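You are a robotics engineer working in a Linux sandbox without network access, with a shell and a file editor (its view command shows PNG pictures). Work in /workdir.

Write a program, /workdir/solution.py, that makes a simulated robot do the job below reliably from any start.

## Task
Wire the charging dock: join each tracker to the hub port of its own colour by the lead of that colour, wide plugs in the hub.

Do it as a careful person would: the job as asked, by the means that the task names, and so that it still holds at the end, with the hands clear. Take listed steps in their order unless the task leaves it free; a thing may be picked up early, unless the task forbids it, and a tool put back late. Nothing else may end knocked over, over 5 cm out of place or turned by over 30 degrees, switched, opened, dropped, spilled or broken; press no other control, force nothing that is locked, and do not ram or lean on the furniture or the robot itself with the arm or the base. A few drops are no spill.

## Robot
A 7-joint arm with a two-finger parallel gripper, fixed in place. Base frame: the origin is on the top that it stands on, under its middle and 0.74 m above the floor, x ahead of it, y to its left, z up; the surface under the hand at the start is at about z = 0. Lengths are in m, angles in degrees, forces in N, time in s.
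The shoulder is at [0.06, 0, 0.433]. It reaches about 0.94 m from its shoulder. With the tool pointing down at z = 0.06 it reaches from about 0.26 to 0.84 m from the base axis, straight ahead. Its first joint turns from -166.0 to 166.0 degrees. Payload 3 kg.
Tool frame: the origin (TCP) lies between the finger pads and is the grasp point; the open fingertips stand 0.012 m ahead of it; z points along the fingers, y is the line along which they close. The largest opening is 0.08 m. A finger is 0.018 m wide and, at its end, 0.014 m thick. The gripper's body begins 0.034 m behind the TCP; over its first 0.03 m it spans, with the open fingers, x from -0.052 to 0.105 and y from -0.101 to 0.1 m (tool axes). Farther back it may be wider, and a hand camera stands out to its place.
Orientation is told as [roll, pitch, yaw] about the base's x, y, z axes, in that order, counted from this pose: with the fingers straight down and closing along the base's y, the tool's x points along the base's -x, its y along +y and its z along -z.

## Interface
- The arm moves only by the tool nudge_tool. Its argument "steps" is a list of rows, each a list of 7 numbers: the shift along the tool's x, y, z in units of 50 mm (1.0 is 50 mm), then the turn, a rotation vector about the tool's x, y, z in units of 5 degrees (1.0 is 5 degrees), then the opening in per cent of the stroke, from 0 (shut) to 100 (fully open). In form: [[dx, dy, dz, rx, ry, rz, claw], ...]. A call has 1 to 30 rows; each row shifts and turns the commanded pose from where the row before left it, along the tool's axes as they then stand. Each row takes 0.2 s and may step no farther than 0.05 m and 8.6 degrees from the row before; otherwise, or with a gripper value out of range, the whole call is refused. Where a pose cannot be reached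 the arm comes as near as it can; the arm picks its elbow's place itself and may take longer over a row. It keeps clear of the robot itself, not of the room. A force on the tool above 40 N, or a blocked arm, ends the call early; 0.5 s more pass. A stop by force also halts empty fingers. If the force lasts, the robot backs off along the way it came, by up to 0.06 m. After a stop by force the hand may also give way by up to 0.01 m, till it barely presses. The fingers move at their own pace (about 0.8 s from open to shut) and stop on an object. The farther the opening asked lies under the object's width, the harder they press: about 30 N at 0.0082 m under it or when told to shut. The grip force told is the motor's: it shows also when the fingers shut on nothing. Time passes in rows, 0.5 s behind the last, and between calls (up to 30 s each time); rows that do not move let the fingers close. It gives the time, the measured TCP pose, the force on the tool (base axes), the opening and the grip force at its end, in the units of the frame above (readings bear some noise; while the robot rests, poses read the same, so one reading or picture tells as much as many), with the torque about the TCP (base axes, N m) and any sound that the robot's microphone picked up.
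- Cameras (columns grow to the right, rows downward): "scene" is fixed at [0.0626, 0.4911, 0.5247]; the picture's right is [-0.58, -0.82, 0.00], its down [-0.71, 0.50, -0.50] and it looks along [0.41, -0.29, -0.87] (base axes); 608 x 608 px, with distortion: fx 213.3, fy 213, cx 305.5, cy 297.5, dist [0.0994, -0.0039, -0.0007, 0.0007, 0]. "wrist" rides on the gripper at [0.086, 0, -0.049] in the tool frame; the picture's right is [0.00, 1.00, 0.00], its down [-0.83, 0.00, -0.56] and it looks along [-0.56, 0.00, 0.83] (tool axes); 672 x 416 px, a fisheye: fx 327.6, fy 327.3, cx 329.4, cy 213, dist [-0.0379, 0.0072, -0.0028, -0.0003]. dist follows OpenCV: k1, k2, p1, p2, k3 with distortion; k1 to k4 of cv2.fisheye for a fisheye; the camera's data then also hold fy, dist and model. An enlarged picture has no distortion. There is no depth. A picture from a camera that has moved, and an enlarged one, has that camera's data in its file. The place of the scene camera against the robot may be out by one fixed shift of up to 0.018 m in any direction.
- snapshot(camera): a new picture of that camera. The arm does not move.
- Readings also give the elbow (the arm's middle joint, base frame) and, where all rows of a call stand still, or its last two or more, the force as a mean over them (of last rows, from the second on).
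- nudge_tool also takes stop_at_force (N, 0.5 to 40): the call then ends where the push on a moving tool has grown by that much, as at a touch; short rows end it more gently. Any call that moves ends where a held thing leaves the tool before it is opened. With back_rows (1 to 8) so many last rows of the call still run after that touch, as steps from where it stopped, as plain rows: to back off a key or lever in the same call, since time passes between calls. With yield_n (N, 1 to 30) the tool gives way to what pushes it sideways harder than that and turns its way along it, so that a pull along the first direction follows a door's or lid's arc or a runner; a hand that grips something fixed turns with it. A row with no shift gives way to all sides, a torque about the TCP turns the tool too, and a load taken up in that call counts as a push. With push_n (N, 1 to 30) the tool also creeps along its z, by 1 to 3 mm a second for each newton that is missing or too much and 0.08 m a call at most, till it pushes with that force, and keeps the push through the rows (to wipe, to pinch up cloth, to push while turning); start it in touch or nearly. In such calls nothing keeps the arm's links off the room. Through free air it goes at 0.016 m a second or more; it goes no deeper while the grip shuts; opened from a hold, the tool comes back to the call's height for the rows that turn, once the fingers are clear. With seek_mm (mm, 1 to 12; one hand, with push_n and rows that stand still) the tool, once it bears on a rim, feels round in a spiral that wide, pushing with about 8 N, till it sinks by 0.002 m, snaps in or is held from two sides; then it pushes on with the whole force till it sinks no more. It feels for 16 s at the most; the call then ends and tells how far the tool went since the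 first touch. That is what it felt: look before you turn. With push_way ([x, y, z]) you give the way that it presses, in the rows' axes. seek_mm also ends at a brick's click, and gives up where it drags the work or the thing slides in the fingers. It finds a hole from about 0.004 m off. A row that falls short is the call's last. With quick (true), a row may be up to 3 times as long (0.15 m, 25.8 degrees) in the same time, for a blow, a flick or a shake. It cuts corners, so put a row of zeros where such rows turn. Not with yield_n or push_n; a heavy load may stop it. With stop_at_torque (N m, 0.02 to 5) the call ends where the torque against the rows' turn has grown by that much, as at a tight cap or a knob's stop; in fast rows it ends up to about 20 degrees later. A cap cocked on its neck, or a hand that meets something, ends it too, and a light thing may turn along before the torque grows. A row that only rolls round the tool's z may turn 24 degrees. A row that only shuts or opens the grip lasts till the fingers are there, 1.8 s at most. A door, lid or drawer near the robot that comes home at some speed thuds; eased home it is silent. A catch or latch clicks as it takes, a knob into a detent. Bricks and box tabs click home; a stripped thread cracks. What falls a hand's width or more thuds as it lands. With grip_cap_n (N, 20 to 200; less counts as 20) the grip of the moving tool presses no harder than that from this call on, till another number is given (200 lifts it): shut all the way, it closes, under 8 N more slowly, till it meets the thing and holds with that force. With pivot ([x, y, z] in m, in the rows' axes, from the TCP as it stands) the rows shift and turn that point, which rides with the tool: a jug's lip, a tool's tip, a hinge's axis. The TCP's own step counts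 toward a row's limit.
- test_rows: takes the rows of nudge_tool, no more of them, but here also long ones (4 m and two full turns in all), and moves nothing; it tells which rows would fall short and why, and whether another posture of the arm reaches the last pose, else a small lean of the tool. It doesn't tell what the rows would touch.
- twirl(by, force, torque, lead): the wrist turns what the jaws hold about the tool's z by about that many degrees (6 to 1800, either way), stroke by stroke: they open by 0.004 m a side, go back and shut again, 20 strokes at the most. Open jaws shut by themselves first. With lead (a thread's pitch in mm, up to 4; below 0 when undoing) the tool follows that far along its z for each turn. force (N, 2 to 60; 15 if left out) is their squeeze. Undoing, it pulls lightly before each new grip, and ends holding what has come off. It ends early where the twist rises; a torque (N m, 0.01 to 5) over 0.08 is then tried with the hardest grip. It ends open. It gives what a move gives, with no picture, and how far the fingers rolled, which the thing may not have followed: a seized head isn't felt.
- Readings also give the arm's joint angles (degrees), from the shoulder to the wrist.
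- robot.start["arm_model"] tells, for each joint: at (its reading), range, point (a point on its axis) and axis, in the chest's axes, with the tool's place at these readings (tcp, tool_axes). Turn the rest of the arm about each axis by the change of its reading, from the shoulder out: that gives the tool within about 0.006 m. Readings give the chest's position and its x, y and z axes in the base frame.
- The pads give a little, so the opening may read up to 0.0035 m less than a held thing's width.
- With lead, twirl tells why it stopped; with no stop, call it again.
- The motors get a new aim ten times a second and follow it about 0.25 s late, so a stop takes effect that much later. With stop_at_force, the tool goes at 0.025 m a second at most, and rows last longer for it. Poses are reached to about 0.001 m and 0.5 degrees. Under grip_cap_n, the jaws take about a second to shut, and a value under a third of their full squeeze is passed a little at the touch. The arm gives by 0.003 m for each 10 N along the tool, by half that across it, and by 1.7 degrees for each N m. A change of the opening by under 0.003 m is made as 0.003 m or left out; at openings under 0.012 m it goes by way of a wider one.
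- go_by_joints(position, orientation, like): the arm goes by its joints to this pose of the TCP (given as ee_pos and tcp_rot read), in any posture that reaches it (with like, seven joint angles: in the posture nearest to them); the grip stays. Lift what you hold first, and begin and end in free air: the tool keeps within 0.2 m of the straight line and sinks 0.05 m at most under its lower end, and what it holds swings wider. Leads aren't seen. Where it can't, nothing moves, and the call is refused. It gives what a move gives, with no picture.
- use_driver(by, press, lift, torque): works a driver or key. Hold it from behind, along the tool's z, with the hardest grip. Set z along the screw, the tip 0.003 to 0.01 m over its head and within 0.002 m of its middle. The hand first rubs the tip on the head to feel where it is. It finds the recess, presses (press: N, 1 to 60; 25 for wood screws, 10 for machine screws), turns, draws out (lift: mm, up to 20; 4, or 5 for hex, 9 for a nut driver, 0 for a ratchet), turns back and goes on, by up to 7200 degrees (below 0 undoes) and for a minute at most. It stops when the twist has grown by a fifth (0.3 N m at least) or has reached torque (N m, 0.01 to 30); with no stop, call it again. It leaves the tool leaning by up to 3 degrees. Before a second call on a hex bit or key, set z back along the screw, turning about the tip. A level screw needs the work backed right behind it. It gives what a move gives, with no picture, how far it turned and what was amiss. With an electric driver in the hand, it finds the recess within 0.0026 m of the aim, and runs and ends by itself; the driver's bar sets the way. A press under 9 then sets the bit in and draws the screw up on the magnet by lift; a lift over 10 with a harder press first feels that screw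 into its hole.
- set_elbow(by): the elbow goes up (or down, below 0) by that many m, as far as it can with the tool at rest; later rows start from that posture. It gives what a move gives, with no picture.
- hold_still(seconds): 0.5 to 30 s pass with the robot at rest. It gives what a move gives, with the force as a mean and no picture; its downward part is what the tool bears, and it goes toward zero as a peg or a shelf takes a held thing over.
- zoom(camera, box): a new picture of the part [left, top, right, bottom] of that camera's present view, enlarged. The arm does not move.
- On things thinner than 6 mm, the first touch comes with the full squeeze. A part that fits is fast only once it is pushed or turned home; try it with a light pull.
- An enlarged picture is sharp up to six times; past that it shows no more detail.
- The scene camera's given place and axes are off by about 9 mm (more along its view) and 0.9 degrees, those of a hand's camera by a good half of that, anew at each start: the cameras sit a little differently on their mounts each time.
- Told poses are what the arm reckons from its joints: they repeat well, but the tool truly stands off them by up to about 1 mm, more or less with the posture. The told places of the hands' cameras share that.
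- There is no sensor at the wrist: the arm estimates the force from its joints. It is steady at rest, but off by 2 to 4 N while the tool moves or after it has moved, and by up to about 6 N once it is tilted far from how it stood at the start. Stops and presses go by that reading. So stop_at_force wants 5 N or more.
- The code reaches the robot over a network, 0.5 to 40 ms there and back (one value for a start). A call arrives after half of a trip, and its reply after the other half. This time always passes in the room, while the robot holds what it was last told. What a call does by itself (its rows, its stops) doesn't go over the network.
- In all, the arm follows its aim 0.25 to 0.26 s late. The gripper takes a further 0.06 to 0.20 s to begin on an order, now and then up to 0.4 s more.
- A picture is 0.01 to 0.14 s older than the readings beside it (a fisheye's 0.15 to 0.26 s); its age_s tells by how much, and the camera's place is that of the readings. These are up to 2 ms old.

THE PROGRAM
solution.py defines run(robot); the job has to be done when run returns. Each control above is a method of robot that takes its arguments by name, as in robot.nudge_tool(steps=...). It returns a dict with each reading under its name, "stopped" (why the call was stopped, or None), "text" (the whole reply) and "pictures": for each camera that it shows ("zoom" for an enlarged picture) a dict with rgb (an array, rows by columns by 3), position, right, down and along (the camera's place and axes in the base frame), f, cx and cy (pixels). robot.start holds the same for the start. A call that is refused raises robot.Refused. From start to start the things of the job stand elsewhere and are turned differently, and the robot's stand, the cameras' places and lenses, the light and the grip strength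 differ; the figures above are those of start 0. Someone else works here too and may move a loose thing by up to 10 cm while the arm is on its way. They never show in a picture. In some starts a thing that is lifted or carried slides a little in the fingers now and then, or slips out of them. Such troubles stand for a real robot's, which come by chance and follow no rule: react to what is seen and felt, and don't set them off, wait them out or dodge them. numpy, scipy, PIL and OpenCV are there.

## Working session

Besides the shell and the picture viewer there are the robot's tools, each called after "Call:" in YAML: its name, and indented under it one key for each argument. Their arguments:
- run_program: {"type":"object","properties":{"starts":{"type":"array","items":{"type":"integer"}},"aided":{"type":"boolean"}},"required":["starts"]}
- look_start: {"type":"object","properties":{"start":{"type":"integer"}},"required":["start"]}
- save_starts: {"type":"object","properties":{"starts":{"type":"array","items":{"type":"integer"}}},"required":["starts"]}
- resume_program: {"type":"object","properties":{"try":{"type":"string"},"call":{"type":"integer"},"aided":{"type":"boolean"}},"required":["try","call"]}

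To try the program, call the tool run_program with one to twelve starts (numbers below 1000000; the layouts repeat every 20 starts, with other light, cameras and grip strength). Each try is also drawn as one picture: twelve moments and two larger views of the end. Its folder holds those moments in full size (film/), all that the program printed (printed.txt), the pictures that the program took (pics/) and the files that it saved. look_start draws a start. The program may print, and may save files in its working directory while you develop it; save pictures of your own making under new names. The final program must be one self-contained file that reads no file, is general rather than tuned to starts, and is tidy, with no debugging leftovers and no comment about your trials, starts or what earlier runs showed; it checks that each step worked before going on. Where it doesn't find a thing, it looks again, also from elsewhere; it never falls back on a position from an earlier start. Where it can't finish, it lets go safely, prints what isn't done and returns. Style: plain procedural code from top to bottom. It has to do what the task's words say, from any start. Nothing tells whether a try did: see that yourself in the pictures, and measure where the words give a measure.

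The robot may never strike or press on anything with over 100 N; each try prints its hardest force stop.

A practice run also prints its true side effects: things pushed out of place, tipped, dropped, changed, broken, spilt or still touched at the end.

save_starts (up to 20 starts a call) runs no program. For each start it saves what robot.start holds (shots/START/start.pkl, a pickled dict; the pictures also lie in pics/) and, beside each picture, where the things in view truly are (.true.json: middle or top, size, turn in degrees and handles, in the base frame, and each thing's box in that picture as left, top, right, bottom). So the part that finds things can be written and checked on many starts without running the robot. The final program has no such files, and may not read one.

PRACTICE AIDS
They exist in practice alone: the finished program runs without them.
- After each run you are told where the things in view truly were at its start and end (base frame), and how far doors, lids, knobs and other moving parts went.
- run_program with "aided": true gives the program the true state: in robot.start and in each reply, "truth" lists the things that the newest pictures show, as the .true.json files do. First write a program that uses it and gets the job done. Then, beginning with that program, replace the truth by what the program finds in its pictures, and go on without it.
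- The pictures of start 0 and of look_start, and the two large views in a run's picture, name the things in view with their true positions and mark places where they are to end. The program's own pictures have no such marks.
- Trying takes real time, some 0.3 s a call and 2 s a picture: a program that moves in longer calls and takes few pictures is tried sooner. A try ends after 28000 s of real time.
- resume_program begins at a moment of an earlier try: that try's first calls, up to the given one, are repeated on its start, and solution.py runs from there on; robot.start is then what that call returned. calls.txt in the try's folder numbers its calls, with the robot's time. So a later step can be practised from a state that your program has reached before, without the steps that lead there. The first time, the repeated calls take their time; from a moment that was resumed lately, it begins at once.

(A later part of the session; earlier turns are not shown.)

```bash
cd /workdir; cat src/e_bench.py src/f_grip.py
```

```text
# ---------------------------------------------------------------- keeping track of the bench

def missing(bench, colour):
    return [kind for kind in TIP if (colour, kind) not in bench["seated"]]


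def seats(bench, colour):
    return [bench["ports"][colour, kind] for kind in TIP if (colour, kind) in bench["seated"]]


def port_of(plug):
    return plug["colour"], plug["kind"]


def mate_of(port):
    return port[0], "wide" if port[1] == "narrow" else "narrow"


def lost_ports(bench):
    return [port for port in bench["ports"] if port not in bench["seated"] and port not in map(port_of, bench["plugs"])]


@functools.lru_cache(maxsize=None)
def map_points():
    columns, rows = np.meshgrid(np.arange(MAP_SHAPE[1]), np.arange(MAP_SHAPE[0]))
    return np.stack([MAP_CORNER[0] + columns * MAP_CELL, MAP_CORNER[1] + rows * MAP_CELL, 0 * rows + 0.003], -1)


def plainly_seen(view, evidence, point, margin):
    """Whether a place on the bench lies in the picture with that much room round it, and not behind the hand."""
    pixels = project(view, point + margin * box_corners((-1, 1), (0, 1), (0,)))
    ahead = project(view, point + margin * WAY)
    return in_picture(view, np.vstack([pixels, ahead])).all() and sample(evidence["clear"], pixels).min() > 0.5


def update_plugs(bench, view, evidence, colour):
    """Merge what a picture shows of a colour's loose plugs with what was known of them."""
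    kinds = missing(bench, colour)
    fresh = [plug for plug in find_plugs(view, evidence, colour, seats(bench, colour))
             if plainly_seen(view, evidence, plug["pose"][:3], 0.012) and abs(plug["pose"][0]) < 0.40 and plug["pose"][1] < 0.29]
    older = [plug for plug in bench["plugs"] if plug["colour"] == colour and not plainly_seen(view, evidence, plug["pose"][:3], 0.02)]
    for plug in older:
        plug["score"] = min(plug["score"], 0.7)
    kept = []
    for plug in sorted(fresh + older, key=lambda p: -p["score"]):
        if len(kept) < len(kinds) and all(np.linalg.norm(plug["pose"][:2] - other["pose"][:2]) > 0.011 for other in kept):
            kept.append(plug)
    kept.sort(key=lambda p: -p["wideness"])
    if len(kept) == 1 and kept[0]["wideness"] < 0:
        kinds = kinds[-1:]
    for plug, kind in zip(kept, kinds):
        plug["kind"] = kind
    bench["plugs"] = [plug for plug in bench["plugs"] if plug["colour"] != colour] + kept


def look_down(arm, bench, x, y, height, size):
    """Take a picture from straight above a place and enter the leads and plugs in it: (view, evidence)."""
    camera_to(arm, np.array([x, y, height]), WAY, np.clip(np.degrees(np.arctan2(y + 0.01, height)), 22, 32))
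    view = look(arm, size, (330, 170))
    evidence = bench_evidence(view)
    pixels = project(view, map_points())
    seen = in_picture(view, pixels) & (sample(evidence["clear"], pixels) > 0.9)
    for colour in COLOURS:
        bench["map"][colour][seen] = sample(evidence["cords"][colour], pixels[seen]) > 0.55
        if missing(bench, colour):
            update_plugs(bench, view, evidence, colour)
    return view, evidence


def along_the_dock(arm, bench, count):
    """Places spread along the row of ports, the nearer end first."""
    places = np.linspace(min(bench["ports"].values()) + 0.03, max(bench["ports"].values()), count)
    return places if arm["pos"][0] < places.mean() else places[::-1]


def survey(arm, bench, closely=False):
    """Look over the whole bench in front of the dock."""
    bench["plugs"] = []
    if not closely:
        for x in along_the_dock(arm, bench, 3):
            look_down(arm, bench, x, 0.14, 0.27, 330)
    else:
        for y in (0.06, 0.17):
            for x in along_the_dock(arm, bench, 4):
                look_down(arm, bench, 1.15 * x, y, 0.21, 320)
    print("survey", [(p["colour"][0] + p["kind"][0], round(p["score"], 2), *(p["pose"][:2] * 1000).round().astype(int).tolist(), round((np.degrees(p["pose"][3]) + 270) % 360 - 180)) for p in bench["plugs"]])  #dbg


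def inspect(arm, bench, plug):
    """Look at a plug from right above: (plug, view, evidence), or None where it isn't there any more."""
    for _ in range(3):
        place = plug["pose"][:3]
        x, y, _ = place - 0.025 * heading(plug["pose"][3])
        view, evidence = look_down(arm, bench, x, np.clip(y, 0.075, 0.19), 0.21, 330)
        near = [other for other in bench["plugs"]
                if other["colour"] == plug["colour"] and plainly_seen(view, evidence, other["pose"][:3], 0.012)]
        if not near:
            return None
        plug = min(near, key=lambda other: np.linalg.norm(other["pose"][:3] - place) + 0.03 * (other["kind"] != plug["kind"]))
        if np.linalg.norm(plug["pose"][:3] - place) < 0.025:
            break
    return plug, view, evidence


def guess_plug(arm, bench, port):
    """Follow the cord of a plug that doesn't show from its other end, and take the plug to lie where the cord is lost to view.

    Gives (plug, view, evidence), or None where the other end isn't known either."""
    ends = [plug["pose"] for plug in bench["plugs"] if port_of(plug) == mate_of(port)]
    if mate_of(port) in bench["seated"]:
        ends = [home_pose(bench, mate_of(port))]
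    if not ends:
        return None
    end = ends[0]
    middle = np.mean(np.r_[map_points()[bench["map"][port[0]] > 0, 0], end[0]])
    view, evidence = look_down(arm, bench, np.clip(middle, end[0] - 0.1, end[0] + 0.1), 0.12, 0.27, 400)
    places, directions, _ = follow_cord(view, evidence, port[0], end, lying, CORD_LENGTH)
    pose = np.r_[places[-1, :2] - COLLAR_END * heading(directions[-1])[:2], LYING_Z, directions[-1], 0]
    return {"colour": port[0], "kind": port[1], "pose": pose, "score": 0.0, "on edge": False, "wideness": 0.0}, view, evidence


def home_pose(bench, port):
    return np.array([bench["ports"][port], SEATED_Y, PORT_Z, WAY_YAW, 0])


def judge_seat(view, evidence, bench, port):
    """Enter whether a picture from above shows this plug in its port, and whether it stands proud. Gives its pose there."""
    home = home_pose(bench, port)
    score, pose = fit_plug(view, evidence[port[0]], plug_outline(*BODY[port[1]]), home, [0.0007, 0.003, 0, 0.04, 0], (0.0012, 0.0006))
    print("seat", *port, round(score, 2), ((pose - home) * 1000).round(1))  #dbg
    bench["seated"].discard(port)
    bench["proud"].discard(port)
    if score > 0.45 and abs(pose[0] - home[0]) < 0.003 and pose[1] < TIP[port[1]] + 0.001:
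        bench["seated"].add(port)
        bench["plugs"] = [plug for plug in bench["plugs"] if port_of(plug) != port]
        if pose[1] > bench["limits"][port]:
            bench["proud"].add(port)
    return pose


def look_at_seat(arm, bench, port):
    return judge_seat(*look_down(arm, bench, bench["ports"][port], 0.06, 0.21, 380), bench, port)


def confirm_seat(arm, bench, port, snapped):
    """Look at a plug that was just pushed in, and note how far out it may show from now on. One that snapped is trusted more."""
    bench["seated"].add(port)
    bench["limits"][port] = SEATED_Y + (0.003 if snapped else 0.0016 if bench["reseated"][port] else 0)
    pose = look_at_seat(arm, bench, port)
    if port not in bench["proud"]:
        bench["limits"][port] = np.clip(pose[1], SEATED_Y - 0.0008, SEATED_Y + 0.0005) + 0.0025


def check_seats(arm, bench):
    """Look at every plug that should be seated, and once more from right above at those that don't seem to be."""
    ports, places = sorted(bench["seated"]), along_the_dock(arm, bench, 3)
    for x in places:
        near = [port for port in ports if places[np.abs(places - bench["ports"][port]).argmin()] == x]
        if near:
            view, evidence = look_down(arm, bench, x, 0.035, 0.22, 380)
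            for port in near:
                judge_seat(view, evidence, bench, port)
    for port in ports:
        if port not in bench["seated"] - bench["proud"]:
            look_at_seat(arm, bench, port)
    arm["popped"] = False


# ---------------------------------------------------------------- choosing the next plug

def covering(bench, colour, place):
    """How much the lead of that colour, once plugged in, would be in the way of taking a plug at this place."""
    a, b = bench["ports"][colour, "wide"], bench["ports"][colour, "narrow"]
    share = np.linspace(0, 1, 60)
    bow = np.c_[a + (b - a) * np.interp(share, (0, 0.14, 0.4, 0.6, 0.86, 1), (0, 0.02, 0.35, 0.65, 0.98, 1)),
                np.interp(share, (0, 0.4, 0.5, 0.6, 1), (0, 0.14, 0.155, 0.14, 0))]
    x, y = place[:2]
    beneath = np.exp(-(min(abs(x - a), abs(x - b)) / 0.035) ** 2) * np.interp(y, (0.05, 0.09), (1.5, 0))
    return np.exp(-(np.linalg.norm(bow - (x, y), axis=1).min() / 0.02) ** 2) + beneath


def lead_price(bench, plug, done):
    """The trouble of a lead that is begun with this plug when the leads in done are plugged in.

    Its other end stays where it lies unless it is dragged, and turns as the springy cord spreads or crosses."""
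    colour, kind = plug["colour"], plug["kind"]
    price = sum(covering(bench, name, plug["pose"]) for name in done)
    hemmed_in = any(abs(bench["ports"][name, "wide"] - bench["ports"][colour, "wide"]) < 1.5 * HUB_PITCH for name in done)
    for mate in bench["plugs"]:
        if mate["colour"] == colour and mate is not plug:
            port = bench["ports"][colour, kind]
            side = np.sign(mate["pose"][0] - plug["pose"][0])
            gap, span = side * (mate["pose"][0] - port), side * (bench["ports"][colour, mate["kind"]] - port)
            place = port + side * np.clip(gap, -0.15, 0.22), max(0.03, mate["pose"][1] - 0.015)
            askew = min(6 * abs(np.clip(gap, -0.15, 0.22) - 0.06) + 0.3 * (gap < 0), 1.5)
            price += sum(covering(bench, name, place) for name in done)
            price += 2 * np.exp(-(gap / 0.045) ** 2) + (gap < 0) * (1.5 * (span > 0) - 6 * gap) + np.interp(gap, (-0.16, -0.11), (5, 0))
            price += 1.0 * (hemmed_in and mate["kind"] == "wide" and place[1] < 0.105 * np.sin(askew))
    return price + 0.3 * hemmed_in


def next_plug(bench):
    """Lead by lead, in the order in which the finished ones are least in the way of the others."""
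    left = [plug for plug in bench["plugs"] if bench["tries"][port_of(plug)] < MOST_TRIES]
    colours = frozenset(plug["colour"] for plug in left)

    @functools.lru_cache(maxsize=None)
    def outlook(to_do):
        return min((begun_with(plug, to_do) for plug in left if plug["colour"] in to_do), default=0.0)

    def begun_with(plug, to_do):
        return lead_price(bench, plug, set(COLOURS) - to_do) + outlook(to_do - {plug["colour"]})

    def price(plug):
        near = np.linalg.norm(map_points()[::2, ::2] - plug["pose"][:3], axis=-1) < 0.018
        clutter = sum(layer[::2, ::2][near].sum() for name, layer in bench["map"].items() if name != plug["colour"]) / 40
        return begun_with(plug, colours) + clutter + 5 * (plug["score"] < 0.5) \
            + 4 * (bench["tries"][port_of(plug)] // 4) - 3 * len(seats(bench, plug["colour"]))

    return min(left, key=price, default=None)


# ---------------------------------------------------------------- choosing a grip

def hand_points(tip, axes, opening):
    """With the fingertips' middle at tip: the lowest corners of the hand, its camera and its fingers, with a little to spare."""
    body = [(x * side, y, z) for x, z in ((0.021, -0.033), (0.03, -0.06)) for side in (-1, 1) for y in np.linspace(-0.104, 0.104, 27)]
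    camera = [(x, y, z) for x, z in ((0.07, -0.056), (0.099, -0.038), (0.108, -0.055)) for y in (-0.024, 0, 0.024)]
    fingers = [(x, side * (opening / 2 + y), z) for x in (-0.01, 0, 0.01) for side in (-1, 1)
               for y, z in ((0, FINGERTIP), (0.007, FINGERTIP), (0.0155, FINGERTIP), (0.021, -0.012))]
    return np.array(body + camera + fingers) @ axes.T + tcp_of(tip, axes)


def hand_clear(arm, bench, tip, axes, opening):
    """Whether the fingertips can come straight down to this place past the dock, the seated plugs and the robot's plate."""
    points = hand_points(tip, axes, opening)
    x, y, z = points.T
    hit = (np.abs(x) < 0.305) & (((y < 0.001) & (z < HUB_TOP + 0.001)) | ((y < 0.007) & (z < 0.008)))
    for port in bench["seated"]:
        half = np.where(y < SEATED_Y - SHOULDER, BODY[port[1]][0] / 2, 0.004)
        hit |= (np.abs(x - bench["ports"][port]) < half + 0.0005) & (y < 0.038) & (z < PORT_Z + 0.006)
    return not (hit | (points @ arm["frame"].T + arm["origin"] < PLATE_CORNER).all(1)).any()


def beyond_the_dock(tip, axes):
    """How far the hand reaches out low past the ends of the dock, where other things stand."""
    x, _, z = hand_points(tip, axes, 0.02).T
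    return max(0.0, np.abs(x[z < 0.12]).max(initial=0) - 0.38)


def clutter_round(view, evidence, bench, plug, far_end, cord):
    """What lies and hangs round a plug and its cord: places on the bench with their weights, and places in the air.

    Far_end holds the places of its own lead's other end, where that is plugged in."""
    colour, frame = plug["colour"], plug_frames(plug["pose"])
    places = np.stack(np.meshgrid(plug["pose"][0] + np.arange(-80, 81) * 0.002, np.arange(135) * 0.002), -1)
    half = BODY[plug["kind"]][0] / 2 + 0.002
    weights, in_air = np.zeros(places.shape[:2]), np.zeros(places.shape[:2], bool)
    for name in COLOURS:
        layer = cord_layer(view, evidence, name, cord if name == colour else ())
        if name in (colour, "white"):
            hide(view, layer, box_corners((SHOULDER - 0.002 if name == colour else 0.011, 0.025), (-half, half), (-0.004, 0.004)) @ frame + plug["pose"][:3])
        if name == colour:
            hide(view, layer, box_corners((-0.026, SHOULDER), (-0.0055, 0.0055), (-0.002, 0.002)) @ frame + plug["pose"][:3])
        low, high = (in_picture(view, pixels) & (sample(layer, pixels) > 0.55) for pixels in (project(view, level(places)) for level in (lying, hanging)))
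        tied = len(seats(bench, name))
        if tied:
            in_air |= high & (places[..., 1] < 0.11)
            low &= (places[..., 1] > 0.075) | (tied == 1 and name != colour)
        weights = np.maximum(weights, low * (TIED if tied else LOOSE))
    for other in bench["plugs"]:
        if port_of(other) != port_of(plug):
            along, across = np.moveaxis((places - other["pose"][:2]) @ plug_frames(other["pose"])[:2, :2].T, -1, 0)
            weights[(np.abs(along - 0.003) < 0.019) & (np.abs(across) < BODY[other["kind"]][0] / 2)] = THICK
    known = [np.c_[np.full(40, bench["ports"][port]), np.linspace(0.005, 0.05, 40)] for port in bench["seated"]]
    return places[weights > 0], weights[weights > 0], np.vstack([places[in_air]] + known + 4 * [far_end[:, :2]])


def grip_options(plug, cord, directions, seen):
    """Ways to take a plug: by its body or collar for the port, or anywhere on it or its cord to move it on the bench.

    With a run-in the fingers land that much nearer the tip and sweep back, pushing leads off the plug."""
    middle, yaw = plug["pose"][:3], plug["pose"][3]
    width = BODY["on edge" if plug["on edge"] else plug["kind"]][0]
    holds = [("body", toe - 0.009 * np.cos(np.radians(tilt)), tilt, turn, run_in, price)
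             for tilt, toe, price in ((14, 0.008, 0), (7, 0.008, 0.1), (14, 0.003, 0.3), (25, 0.009, 0.05), (35, 0.009, 0.3))
             for turn in range(-30, 31, 10) for run_in in (0, 0.011, 0.021, 0.031)]
    holds += [("collar", COLLAR_HOLD - abs(turn) / 8000, 7, turn, run_in, 0.5 + abs(turn) / 40)
              for turn in (-8, 0, 8) for run_in in (-0.002, 0.012, 0.024, 0.036, 0.048)]
    if plug["on edge"]:
        holds = []
    holds += [("any", place, tilt, turn + reverse, 0, 3 + reverse / 180 + abs(place) * 15 + tilt / 100)
              for place in (-0.024, -0.012, 0, 0.01, 0.02) for tilt in (7, 30) for turn in range(-45, 46, 15) for reverse in (0, 180)]
    options = []
    for hold, place, tilt, turn, run_in, price in holds if plug["score"] else ():
        askew = np.radians(abs((turn + 90) % 180 - 90))
        foremost = place + run_in + 0.009 + width / 2 * np.sin(askew)
        opening = (width if foremost > SHOULDER - 0.002 else 0.006) / np.cos(askew) + 0.022 * np.tan(askew) + 0.0065
        options.append({"hold": hold, "place": place, "tilt": tilt, "yaw": yaw + np.radians(turn), "opening": opening,
                        "tip": middle + heading(yaw) * place, "run-in": heading(yaw) * run_in, "cord": 0.0,
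                        "price": price + 4 * askew ** 2 + (0.2 + 8 * run_in if run_in > 0 else 0)})
    for index, tilt, turn in itertools.product(range(4, len(cord) - 2), (7, 20), (0, -0.4, 0.4)):
        if seen[index - 1:index + 2].all():
            options.append({"hold": "cord", "tilt": tilt, "yaw": directions[index] + np.pi + turn, "opening": 0.0125 + 0.015 * abs(turn),
                            "tip": cord[index], "run-in": np.zeros(3), "cord": index * CORD_STEP,
                            "price": 3.3 + 0.06 * index + abs(turn) + tilt / 100})
    return options


def finger_zones(places, grips, margin):
    """For each grip and place, where the fingers land: whether it is between them, under one, or swept by the run-in."""
    yaws, openings = (np.array([[grip[key]] for grip in grips]) for key in ("yaw", "opening"))
    tips, run_ins = (np.array([grip[key] for grip in grips]) for key in ("tip", "run-in"))
    dx, dy = np.moveaxis(places - (tips + run_ins)[:, None, :2], -1, 0)
    ahead = dx * np.cos(yaws) + dy * np.sin(yaws)
    out = np.abs(dy * np.cos(yaws) - dx * np.sin(yaws)) - openings / 2
    level_with = (ahead > -0.012) & (ahead < 0.009 + margin)
    swept = (out < 0.0155) & (ahead <= -0.012) & (ahead > -0.012 - np.linalg.norm(run_ins, axis=1, keepdims=True))
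    return level_with & (out < margin), level_with & (out >= margin) & (out < 0.0155), swept


def by_price(grips, low, weights, in_air):
    """The grips in the order of their price, to which is added what their fingers would catch, tread on or sweep."""
    between, under, swept = finger_zones(low, grips, 0.001)
    prices = (between + under * np.where(weights == THICK, 1, 0.06 / weights) + 0.05 * swept) @ weights
    between, under, swept = finger_zones(in_air, grips, 0.003)
    prices += (TIED * between + 0.06 * under + 0.02 * swept).sum(1)
    return sorted((dict(grip, price=grip["price"] + price) for grip, price in zip(grips, prices)), key=lambda grip: grip["price"])


def carry_axes(grip):
    """The tool's axes with the held plug level and pointing into the ports. The pads set a body square, but not a collar."""
    return tool_axes(WAY, grip["tilt"], grip["roll"] if grip["hold"] == "collar" else 0)


def seated_tip(bench, plug, grip):
    """Where the fingertips are with the plug home in its port."""
    return np.array([bench["ports"][port_of(plug)], SEATED_Y - grip["place"], PORT_Z - plug["pose"][2] + grip["tip"][2]])


def fitted_in(arm, bench, plug, option):
    """The option as a grip, with the least roll that lifts the hand's near end over the dock. None where there is no room."""
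    side = -np.sign(np.cos(option["yaw"]))
    thin = option["hold"] in ("cord", "collar") or option["opening"] < 0.014 or option["place"] < SHOULDER
    for roll in (0, 3) if thin else (0, 4, 8, 11):
        height = 0.009 * np.sin(np.radians(option["tilt"])) + (option["opening"] / 2 + 0.014) * np.sin(np.radians(roll))
        if roll and height > (0.003 if thin else 0.0075):
            break
        grip = dict(option, tip=above(option["tip"], height), roll=side * roll,
                    axes=tool_axes(heading(option["yaw"]), option["tilt"], side * roll))
        if all(hand_clear(arm, bench, grip["tip"] + share * grip["run-in"], grip["axes"], grip["opening"]) for share in (0, 1)):
            grip["price"] += 0.03 * roll + 15 * beyond_the_dock(grip["tip"], grip["axes"])
            if grip["hold"] in ("any", "cord"):
                return grip
            held = BODY[plug["kind"]][0] if grip["hold"] == "body" else 0.005
            seat = seated_tip(bench, plug, grip)
            grip["price"] += 0.3 * (not hand_clear(arm, bench, seat, tool_axes(WAY, grip["tilt"] - 5), held))
            return grip if hand_clear(arm, bench, seat, carry_axes(grip), held) else None
    return None


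def slack(bench, colour, place, used):
    """How much cord is to spare between a seated plug of that colour, if any, and a place that much cord from the other plug."""
    return min((CORD_LENGTH - 0.07 - used - np.hypot(place[0] - x, place[1] - 0.067) for x in seats(bench, colour)), default=1.0)


def way_out(arm, bench, plug, grip, clutter):
    """The shifts that draw a gripped plug out from under whatever lies or hangs over it ahead of the fingers.

    The fingers rise first, so as to pass over the cords behind them."""
    along, across = ((clutter - plug["pose"][:2]) @ plug_frames(plug["pose"])[:2, :2].T).T
    over = along[(np.abs(across) < 0.011) & (along > (grip["tip"] - plug["pose"][:3]) @ heading(plug["pose"][3])) & (along < 0.025)]
    if grip["hold"] == "cord":
        lift, back = 0.04 * UP, 0.06 * unit(lying(grip["tip"]) - plug["pose"][:3])
    elif len(over) > 2:
        lift, back = 0.012 * UP, -heading(plug["pose"][3]) * min(0.03 - over.min(), 0.06)
    else:
        return []
    for shift in (back, 0.7 * back - 0.015 * WAY, 0.5 * back, -0.025 * WAY):
        if slack(bench, plug["colour"], grip["tip"] + shift, grip["cord"]) > 0 \
                and all(hand_clear(arm, bench, grip["tip"] + lift + share * shift, grip["axes"], 0.016) for share in (0.5, 1)):
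            return [lift, lift + shift]
    return []


def plan_grip(arm, bench, plug, view, evidence):
    """The cheapest grip that the hand has room for and the arm can reach. Holds that missed cost more, and chance brings in others."""
    port, far_end = port_of(plug), np.zeros((0, 3))
    if mate_of(port) in bench["seated"]:
        places, _, seen = follow_cord(view, evidence, plug["colour"], home_pose(bench, mate_of(port)), hanging, 0.09)
        far_end = places[seen]
    cord = follow_cord(view, evidence, plug["colour"], plug["pose"], lying, 0.17, far_end)
    low, weights, in_air = clutter_round(view, evidence, bench, plug, far_end, cord[0])
    yaw = plug["pose"][3]  #dbg
    grips = [grip for grip in (fitted_in(arm, bench, plug, option) for option in grip_options(plug, *cord)) if grip]
    for grip, chance in zip(grips, np.random.default_rng(bench["tries"][port]).random(len(grips))):
        grip["price"] += 0.3 * max(bench["tries"][port] - 2, 0) * chance + 1.5 * bench["missed"][port].count(grip["hold"])
    refused = []
    for grip in by_price(grips, low, weights, in_air) if grips else ():
        if any(angle_between(grip["axes"], axes) < 4 for axes in refused):
            continue
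        pos = tcp_of(grip["tip"], grip["axes"])
        poses = [(above(pos), grip["axes"]), (pos, grip["axes"]), (above(pos), grip["axes"])]
        if grip["hold"] in ("body", "collar"):
            home = tcp_of(seated_tip(bench, plug, grip), carry_axes(grip))
            poses += [(above(home - 0.04 * WAY), carry_axes(grip)), (home, carry_axes(grip))]
        if in_reach(arm, *poses):
            grip["way out"] = way_out(arm, bench, plug, grip, np.vstack([low, in_air]))
            print("grip", grip["hold"], "at %d tilt %d turn %d roll %d open %d" % (-grip["cord"] * 1000 or grip["place"] * 1000, grip["tilt"], (np.degrees(grip["yaw"] - yaw) + 180) % 360 - 180, grip["roll"], grip["opening"] * 1000), "run-in %d" % (grip["run-in"] @ heading(yaw) * 1000), "out", (grip["way out"][-1][:2] * 1000).round() if grip["way out"] else "[0. 0.]", "price %.2f" % grip["price"], "refused", len(refused))  #dbg
            return grip
        refused.append(grip["axes"])
    return None
```

```bash
cd /workdir; cat src/g_run.py; cat dev/harness.py
```

```text
# ---------------------------------------------------------------- handling plugs

def let_go(arm):
    """Open just enough, draw back from the plug's shoulder, and lift the fingers straight up."""
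    move(arm, leg(opening=max(arm["width"] + 0.004, 0.012)))
    back = arm["aim"] - 0.002 * unit(arm["aim_axes"][:, 0] * (1, 1, 0))
    fly(arm, leg(back), leg(back + 0.014 * UP, step=0.007), leg(above(back), step=0.025))


def come_down(arm, tip, axes, opening=None):
    """Lower the fingertips to a place, feeling the way over the last part. Gives the height by which they fell short."""
    place = tcp_of(tip, axes)
    hover = above(place, CARRY_Z if beyond_the_dock(tip, axes) else max(0.057, place[2] + 0.025))
    if not fly(arm, *rise(arm), leg(above(place), axes, opening, step=0.035), leg(hover, step=0.02)):
        return np.inf
    move(arm, leg(place, step=0.005), stop_at_force=7)
    miss = arm["pos"] - place
    return miss[2] if np.linalg.norm(miss[:2]) < 0.003 else np.inf


def holds_as_meant(arm, bench, plug, hold):
    """Whether the fingers' width is that of the part that they were to close on, with nothing caught beside it."""
    widths = [BODY[kind][0] for kind in missing(bench, plug["colour"])]
    spans = {"body": [(width - 0.0018, width + 0.0004) for width in widths], "collar": [(0.0035, 0.0062)],
             "any": [(0.0004, width + 0.0004) for width in widths], "cord": [(0.0004, 0.003)]}
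    return any(least < arm["width"] < most for least, most in spans[hold])


def take(arm, bench, plug, grip):
    """Close the fingers on a plug and draw it clear. False, with the hand up again, where they hold nothing or too much."""
    left = come_down(arm, grip["tip"] + grip["run-in"], grip["axes"], grip["opening"])
    if left < (0.0045 if bench["tries"][port_of(plug)] < 4 else 0.014):
        if grip["run-in"].any():
            move(arm, leg(tcp_of(grip["tip"], grip["axes"]) + UP * max(left, 0), grip["axes"], step=0.005), stop_at_force=10)
        move(arm, leg(opening=0))
        grip["tip"] = arm["pos"] + FINGERTIP * arm["axes"][:, 2]
        if holds_as_meant(arm, bench, plug, grip["hold"]):
            if move(arm, *[leg(arm["aim"] + shift, step=0.005) for shift in grip["way out"]], stop_at_force=10):
                return True
        print("take failed", round(left * 1000, 1), arm["width"])  #dbg
        move(arm, leg(opening=grip["opening"]))
    else: print("take failed", round(left * 1000, 1))  #dbg
    fly(arm, leg(arm["aim"] + 0.014 * UP, step=0.007), leg(above(arm["aim"]), step=0.02))
    return False


def free_spots(arm, bench, plug, grip):
    """Poses (x, y, yaw) for laying a plug down, the best first: clear of other leads, and where its own cord lets it lie.

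    On the side of its mate to which the cord curls, a plug comes to lie flat; far out on the other side it rolls over."""
    colour, side = plug["colour"], bench["curl"] * (1 if plug["kind"] == "wide" else -1)
    crowd = cv2.blur(np.max([layer * (0.4 if name == colour else 1) for name, layer in bench["map"].items()], 0), (46, 56))
    ends = seats(bench, colour) + [other["pose"][0] for other in bench["plugs"] if other["colour"] == colour]
    end = ends[0] if ends else arm["pos"][0] - 0.06 * side
    twisted = plug["on edge"] or grip["hold"] in ("body", "collar")
    used = max(grip["cord"], 0.03)
    chance = np.random.default_rng(bench["tries"][port_of(plug)])
    spots = []
    for x, y in itertools.product(np.arange(-0.26, 0.24, 0.015), (0.06, 0.08, 0.10, 0.12, 0.145, 0.17)):
        gap = side * (x - end)
        if -0.13 < gap < 0.22:
            price = 30 * sample(crowd, (np.array([[x, y + 0.005]]) - MAP_CORNER) / MAP_CELL)[0] + 0.6 * chance.random() \
                + 6 * np.hypot(x - arm["pos"][0], y - arm["pos"][1]) + 3 * abs(x - bench["ports"][port_of(plug)]) \
                + sum(covering(bench, name, (x, y)) for name in COLOURS if len(seats(bench, name)) == 2) \
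                + sum(3 * np.exp(-(np.linalg.norm(other["pose"][:2] - (x, y)) / 0.035) ** 2) for other in bench["plugs"]) \
                + 3 * np.exp(-(gap / 0.04) ** 2) + np.interp(gap, (-0.13, 0.05), (1 + 7 * twisted, 0))
            splay = np.arctan2(x - end - 0.06 * side, 0.13)
            for turn in np.arange(-3, 4) * 0.3:
                behind = np.array([x, y, 0]) + (COLLAR_END - used) * heading(WAY_YAW + turn)
                if behind[1] < 0.24 and slack(bench, colour, behind, used) > 0:
                    spots.append((price + abs(turn - splay) + 0.5 * abs(turn), x, y, WAY_YAW + turn))
    return [spot[1:] for spot in sorted(spots)]


def put_down(arm, bench, plug, grip):
    """Lay the held plug on a free part of the bench. One that dangles by its cord is turned only once it is there."""
    height = max(grip["tip"][2] - plug["pose"][2] + LYING_Z, 0)
    askew = plug["pose"][3] - grip["yaw"]
    if grip["hold"] == "cord":
        reach = spin(-grip["yaw"] * UP) @ (plug["pose"][:3] - grip["tip"])
    else:
        askew = np.pi * round(askew / np.pi)
        reach = -grip["place"] * heading(askew)
    tip, axes = above(arm["aim"] + FINGERTIP * arm["aim_axes"][:, 2], height), arm["aim_axes"]
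    refused = set()
    for x, y, yaw in free_spots(arm, bench, plug, grip):
        to = above(np.array([x, y, 0]) - spin((yaw - askew) * UP) @ reach, height)
        to_axes = tool_axes(heading(yaw - askew), grip["tilt"], grip["roll"] * (grip["hold"] != "body"))
        if yaw in refused or not hand_clear(arm, bench, to, to_axes, 0.022):
            continue
        if in_reach(arm, (above(arm["aim"]), arm["aim_axes"]), (above(to), to_axes), (tcp_of(to, to_axes), to_axes)):
            tip, axes = to, to_axes
            plug = dict(plug, pose=np.array([x, y, LYING_Z, yaw, 0]))
            break
        refused.add(yaw)
    print("put down", (plug["pose"][:2] * 1000).round(), round((np.degrees(plug["pose"][3]) + 270) % 360 - 180))  #dbg
    if grip["hold"] == "cord":
        fly(arm, *rise(arm), leg(above(tip), step=0.02))
    come_down(arm, tip, axes)
    let_go(arm)
    bench["plugs"].append(plug)


def carry(arm, bench, to, axes):
    """Lift the held plug and bring the hand to a pose. Past seated leads it goes nose first, so that they slide off its cord."""
    start = above(arm["aim"])
    slanted = spin(UP * np.sign(to[0] - start[0])) @ axes
    by_way_of = [(start + 0.25 * (to - start), slanted), (to, slanted)]
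    if len(bench["seated"]) < 2 or abs(to[0] - start[0]) < SLANT_FROM \
            or not in_reach(arm, (start, arm["aim_axes"]), *by_way_of, (to, axes)):
        by_way_of = []
    return fly(arm, leg(start, step=0.02), *[leg(*pose, step=0.03) for pose in by_way_of], leg(to, axes, step=0.03), leg())


def see_in_hand(arm, bench, plug, expected, disturbed):
    """The kind and pose of the held plug, which should be near the expected pose. None where no picture shows it.

    It is taken to lie level, unless it has been disturbed or the picture plainly tells otherwise."""
    view = look(arm, 200, (330, 290))
    white = plug["colour"] == "white"
    evidence = lead_evidence(view, 0.085)["light" if white else plug["colour"]]
    plainly = 0 if disturbed else 0.15 if white else 0.07
    fits = []
    for kind in missing(bench, plug["colour"]):
        if arm["width"] < 0.009 or abs(arm["width"] - BODY[kind][0]) < 0.002:
            outline = plug_outline(*BODY[kind], 0.0004 * (arm["width"] > 0.009))
            gaps = (0.002, 0.001, 0.0005, 0.0003)
            score, level = fit_plug(view, evidence, outline, expected, [0.0015, 0.005, 0, 0.05, 0], gaps, 0.002, white)
            free_score, free = fit_plug(view, evidence, outline, level, [0.001, 0.004, 0.004, 0.04, 0.15], gaps, 0.004, white)
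            print("in hand", kind, round(score, 2), ((level - expected) * 1000).round(1), round(free_score, 2), ((free - expected) * 1000).round(1))  #dbg
            fits.append((free_score, kind, free) if free_score > score + plainly else (score, kind, level))
    score, kind, pose = max(fits, key=lambda fit: fit[0], default=(0, None, None))
    return (kind, pose) if score > 0.6 else None


def line_up(arm, bench, port, pose):
    """The tool's place and axes with the held plug home in the port, and the plug's middle from the TCP then.

    The nose is set a little high, as it dips under the push, or as nearly so as the hand has room for. None where it has none."""
    for pitch in (0.04, 0, *np.clip(pose[4], (-0.05, -0.1), (0.07, 0.1))):
        turn = plug_frames(np.r_[0, 0, 0, WAY_YAW, pitch]).T @ plug_frames(pose)
        offset, axes = turn @ (pose[:3] - arm["pos"]), turn @ arm["axes"]
        home = np.array([bench["ports"][port], SEATED_Y, PORT_Z - pitch * SEATED_Y]) - offset
        if hand_clear(arm, bench, home + FINGERTIP * axes[:, 2], axes, arm["width"]):
            return home, axes, offset
    return None


def collar_grip(arm, bench, pose):
    """The grip on the collar of a plug that sits in its port at this pose, with the fingers as upright as there is room for."""
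    way = heading(pose[3])
    tip = above(pose[:3] + COLLAR_HOLD * way, PORT_Z - 0.008)
    tilt = next((tilt for tilt in (5, 11, 17) if hand_clear(arm, bench, tip + 0.008 * WAY, tool_axes(WAY, tilt - 3), 0.005)), 23)
    return {"hold": "collar", "place": COLLAR_HOLD, "tilt": tilt, "roll": 0, "yaw": pose[3], "axes": tool_axes(way, tilt),
            "opening": 0.015, "tip": tip, "run-in": -0.002 * way, "cord": 0.0, "way out": []}


def press(arm):
    """Press on the shoulder of the plug whose collar the fingers hold, and ease off again. Tells whether it snapped home.

    The hand is led a little down and nose up, against the way in which the arm gives."""
    onward = leg(arm["aim"] + 0.017 * WAY - 0.002 * UP, spin(0.05 * NOSE_UP) @ arm["aim_axes"], step=0.003)
    still_pushing = move(arm, onward, stop_at_force=34)
    snapped = "snap" in arm["heard"]
    print("press", snapped, still_pushing, arm["width"], arm["reply"]["force"])  #dbg
    if still_pushing:
        move(arm, leg(arm["pos"], arm["axes"]))
    return snapped


def push_home(arm, bench, plug, hold, home, felt_before):
    """From just before the port, feel the plug in; home is where the TCP would then be. Where it doesn't snap, press on its shoulder.

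    Held by its collar, a plug may be too limp to feel a stiff port with, so the second time it is pressed straight in.
    Tells whether the plug went in, and whether it was heard to snap."""
    farthest = TIP[plug["kind"]] - SEATED_Y - 0.002
    if hold == "collar" and felt_before:
        move(arm, leg(home + (0, farthest, 0), step=0.003))
        snapped = press(arm)
        return snapped or arm["pos"][1] < home[1] + farthest - 0.002, snapped
    move(arm, leg(rows=3), push_n=25, seek_mm=3.5, push_way=(arm["aim_axes"].T @ WAY).tolist())
    arm["aim"], arm["aim_axes"] = arm["pos"], arm["axes"]
    short = arm["pos"][1] - home[1]
    print("seek", arm["heard"], round(short * 1000, 1), arm["reply"].get("the tool went since the first touch"))  #dbg
    if "snap" in arm["heard"]:
        return True, True
    if not -0.005 < short < farthest:
        return False, False
    if hold == "body":
        grip = collar_grip(arm, bench, home_pose(bench, port_of(plug)) + (0, farthest, 0, 0, 0))
        move(arm, leg(opening=arm["width"] + 0.004))
        move(arm, leg(tcp_of(grip["tip"], grip["axes"]), grip["axes"], step=0.007), leg(rows=2), leg(opening=0))
    return True, holds_as_meant(arm, bench, plug, "collar") and press(arm)


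def plug_in(arm, bench, plug, grip):
    """Carry the held plug to its port, push it home, let go and look. False, still holding it, where it didn't go in."""
    axes = carry_axes(grip)
    home = tcp_of(seated_tip(bench, plug, grip), axes)
    if not carry(arm, bench, above(home - 0.04 * WAY), axes):
        return False
    offset = home_pose(bench, port_of(plug))[:3] - home
    for attempt in range(2):
        seen = holds_as_meant(arm, bench, plug, grip["hold"]) and see_in_hand(arm, bench, plug, np.r_[arm["pos"] + offset, WAY_YAW, 0], attempt)
        if not seen:
            return False
        plug["kind"], pose = seen
        lined_up = line_up(arm, bench, port_of(plug), pose)
        if not lined_up:
            return False
        home, axes, offset = lined_up
        before = home - WAY * (TIP[plug["kind"]] - SEATED_Y + 0.0025)
        if fly(arm, leg(before - 0.006 * WAY + 0.02 * UP, axes, step=0.02), leg(before - 0.004 * WAY, step=0.008), leg(before)):
            went_in, snapped = push_home(arm, bench, plug, grip["hold"], home, attempt)
            if went_in:
                let_go(arm)
                confirm_seat(arm, bench, port_of(plug), snapped)
                return True
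        fly(arm, leg(before - 0.004 * WAY, axes, step=0.006), leg(above(home - 0.04 * WAY), step=0.02), leg())
    return False


def deliver(arm, bench, plug, grip):
    """Bring the held plug into its port if it is held for that, else to a better place on the bench."""
    bench["plugs"] = [other for other in bench["plugs"] if port_of(other) != port_of(plug)]
    if grip["hold"] in ("body", "collar") and plug_in(arm, bench, plug, grip):
        return
    if arm["width"] > 0.0004:
        put_down(arm, bench, plug, grip)
    else:
        let_go(arm)


def handle(arm, bench, port, plug):
    """One try at a loose plug. One that doesn't show, or shows badly and was missed last time, is sought along its cord."""
    bench["tries"][port] += 1
    doubtful = plug is None or (plug["score"] < 0.6 and len(bench["missed"][port]) % 2)
    seen = guess_plug(arm, bench, port) if doubtful else inspect(arm, bench, plug)
    if seen:
        plug, view, evidence = seen
        print("=====", plug["colour"], plug["kind"], round(plug["score"], 2), (plug["pose"][:2] * 1000).round(1), round((np.degrees(plug["pose"][3]) + 270) % 360 - 180), plug["on edge"], round(plug["wideness"], 2))  #dbg
        grip = plan_grip(arm, bench, plug, view, evidence)
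        if grip and take(arm, bench, plug, grip):
            bench["missed"][port] = []
            deliver(arm, bench, plug, grip)
        else:
            bench["missed"][port].append(grip and grip["hold"])


def reseat(arm, bench, port):
    """One try at a plug that stands proud of its port: press it in, or on every third try draw it out and plug it in anew."""
    pose = look_at_seat(arm, bench, port)
    bench["reseated"][port] += 1
    if port not in bench["proud"]:
        return
    print("=====", *port, "proud")  #dbg
    bench["seated"].remove(port)
    plug = {"colour": port[0], "kind": port[1], "pose": pose, "score": 1.0, "on edge": False, "wideness": 0.0}
    grip = collar_grip(arm, bench, pose)
    snapped = False
    if take(arm, bench, plug, grip):
        straight = above(np.array([bench["ports"][port], arm["aim"][1]]), arm["aim"][2])
        move(arm, leg(straight, tool_axes(WAY, grip["tilt"]), step=0.003))
        if bench["reseated"][port] % 3 == 0:
            bench["proud"].remove(port)
            fly(arm, leg(arm["aim"] - 0.02 * WAY, step=0.005))
            deliver(arm, bench, plug, grip)
            return
        snapped = press(arm)
        let_go(arm)
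    confirm_seat(arm, bench, port, snapped)


def find_ports(arm):
    """The ports' places, measured anew where the first pictures of the dock don't agree."""
    for afresh in (False, True, True):
        hub = search_hub(arm, afresh)
        ports = hub and measure_dock(arm, hub)
        if ports:
            return ports
    return None


def first_look(arm, ports):
    """What is known of the bench after one look over it. Curl tells on which side of the narrow plugs the wide ones lie."""
    bench = {"ports": ports, "seated": set(), "proud": set(), "limits": {}, "plugs": [], "tries": dict.fromkeys(ports, 0),
             "reseated": dict.fromkeys(ports, 0), "missed": {port: [] for port in ports},
             "map": {colour: np.zeros(MAP_SHAPE, np.float32) for colour in COLOURS}}
    survey(arm, bench)
    places = {port_of(plug): plug["pose"][0] for plug in bench["plugs"]}
    gaps = [x - places.get(mate_of(port), x) for port, x in places.items() if port[1] == "wide"]
    return dict(bench, curl=1 if sum(gaps) >= 0 else -1)


def run(robot):
    arm = {"robot": robot, "mount": np.zeros(7), "opening": 0.08, "origin": np.zeros(3), "frame": np.eye(3), "popped": False}
    note(arm, robot.start)
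    ports = find_ports(arm)
    if ports is None:
        print("Not done: the dock's ports were not found, so no lead is plugged in.")
        return
    print(ports)  #dbg
    arm["opening"] = 0.022
    bench = first_look(arm, ports)
    surveys, checked = 0, False
    for _ in range(MOST_STEPS):
        proud = [port for port in sorted(bench["proud"]) if bench["reseated"][port] < MOST_RESEATS]
        lost = [port for port in lost_ports(bench) if bench["tries"][port] < MOST_TRIES]
        plug = next_plug(bench)
        if arm["popped"] or not (plug or proud or checked):
            check_seats(arm, bench)
            checked = True
        elif lost and surveys < (1 if plug else 2):
            survey(arm, bench, closely=surveys > 0)
            surveys += 1
        elif proud or plug or lost:
            seated = len(bench["seated"])
            if proud:
                reseat(arm, bench, proud[0])
            else:
                handle(arm, bench, port_of(plug) if plug else min(lost, key=bench["tries"].get), plug)
            checked = False
            if len(bench["seated"]) != seated or not bench["plugs"]:
                surveys = 0
        else:
            break
        if arm["reply"]["t"] > LIMIT: break  #dbg
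    fly(arm, *rise(arm), leg(np.array([0.0, 0.15, 0.18]), tool_axes(WAY, 30)))
    look(arm)  #dbg
    left = [f"{kind} {colour}" for colour, kind in ports if (colour, kind) not in bench["seated"] - bench["proud"]]
    print("Not done: these plugs are not in their ports: " + ", ".join(left) if left else "All five leads are plugged in.")
LIMIT = 750  #dbg


import pickle as _pickle, time as _time
_inner = run
np.set_printoptions(suppress=True, linewidth=200, legacy='1.25')
LOG = []
class _Spy:
    def __init__(s, robot):
        s._r = robot; s.start = robot.start; s.Refused = robot.Refused; s.n = 0; s.truth = {}
        s.f = open('log.pkl', 'wb'); _pickle.dump(('start', {}, robot.start), s.f); s.keep(robot.start)
    def keep(s, r):
        for t in r.get('truth', []) or []: s.truth[t['name']] = t
    def __getattr__(s, name):
        f = getattr(s._r, name)
        def call(**kw):
            r = f(**kw); s.n += 1; s.keep(r)
            q = dict(r); q['pictures'] = {c: {k: v for k, v in p.items() if k != 'rgb'} for c, p in r.get('pictures', {}).items()}
            _pickle.dump((name, kw, q), s.f); s.f.flush()
            if 'ee_pos' in r:
                print('  #%d' % s.n, r['t'], r['ee_pos'], r['tcp_rot'], 'F', r['force'], 'w', r['gripper_width'], r['grasp_force'], [round(j) for j in r['joint angles']], r.get('heard', ''), r['stopped'] or '', file=s.out)
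            else: print('  #%d' % s.n, name, kw if name != 'test_rows' else r['text'], file=s.out)
            s.out.flush()
            return r
        return call
def run(robot):
    import builtins
    spy = _Spy(robot); spy.out = open('trace.txt', 'w'); plain = builtins.print
    def both(*a, **k):
        if 'file' in k: return plain(*a, **k)
        plain(*a, file=spy.out); spy.out.flush()
        if str(a[0]).startswith(('Not', 'All')): plain(*a)
    globals()['print'] = both
    t0 = _time.time()
    try: _inner(spy)
    finally: plain('real s', round(_time.time() - t0), 'cpu', round(_time.process_time(), 1))
```

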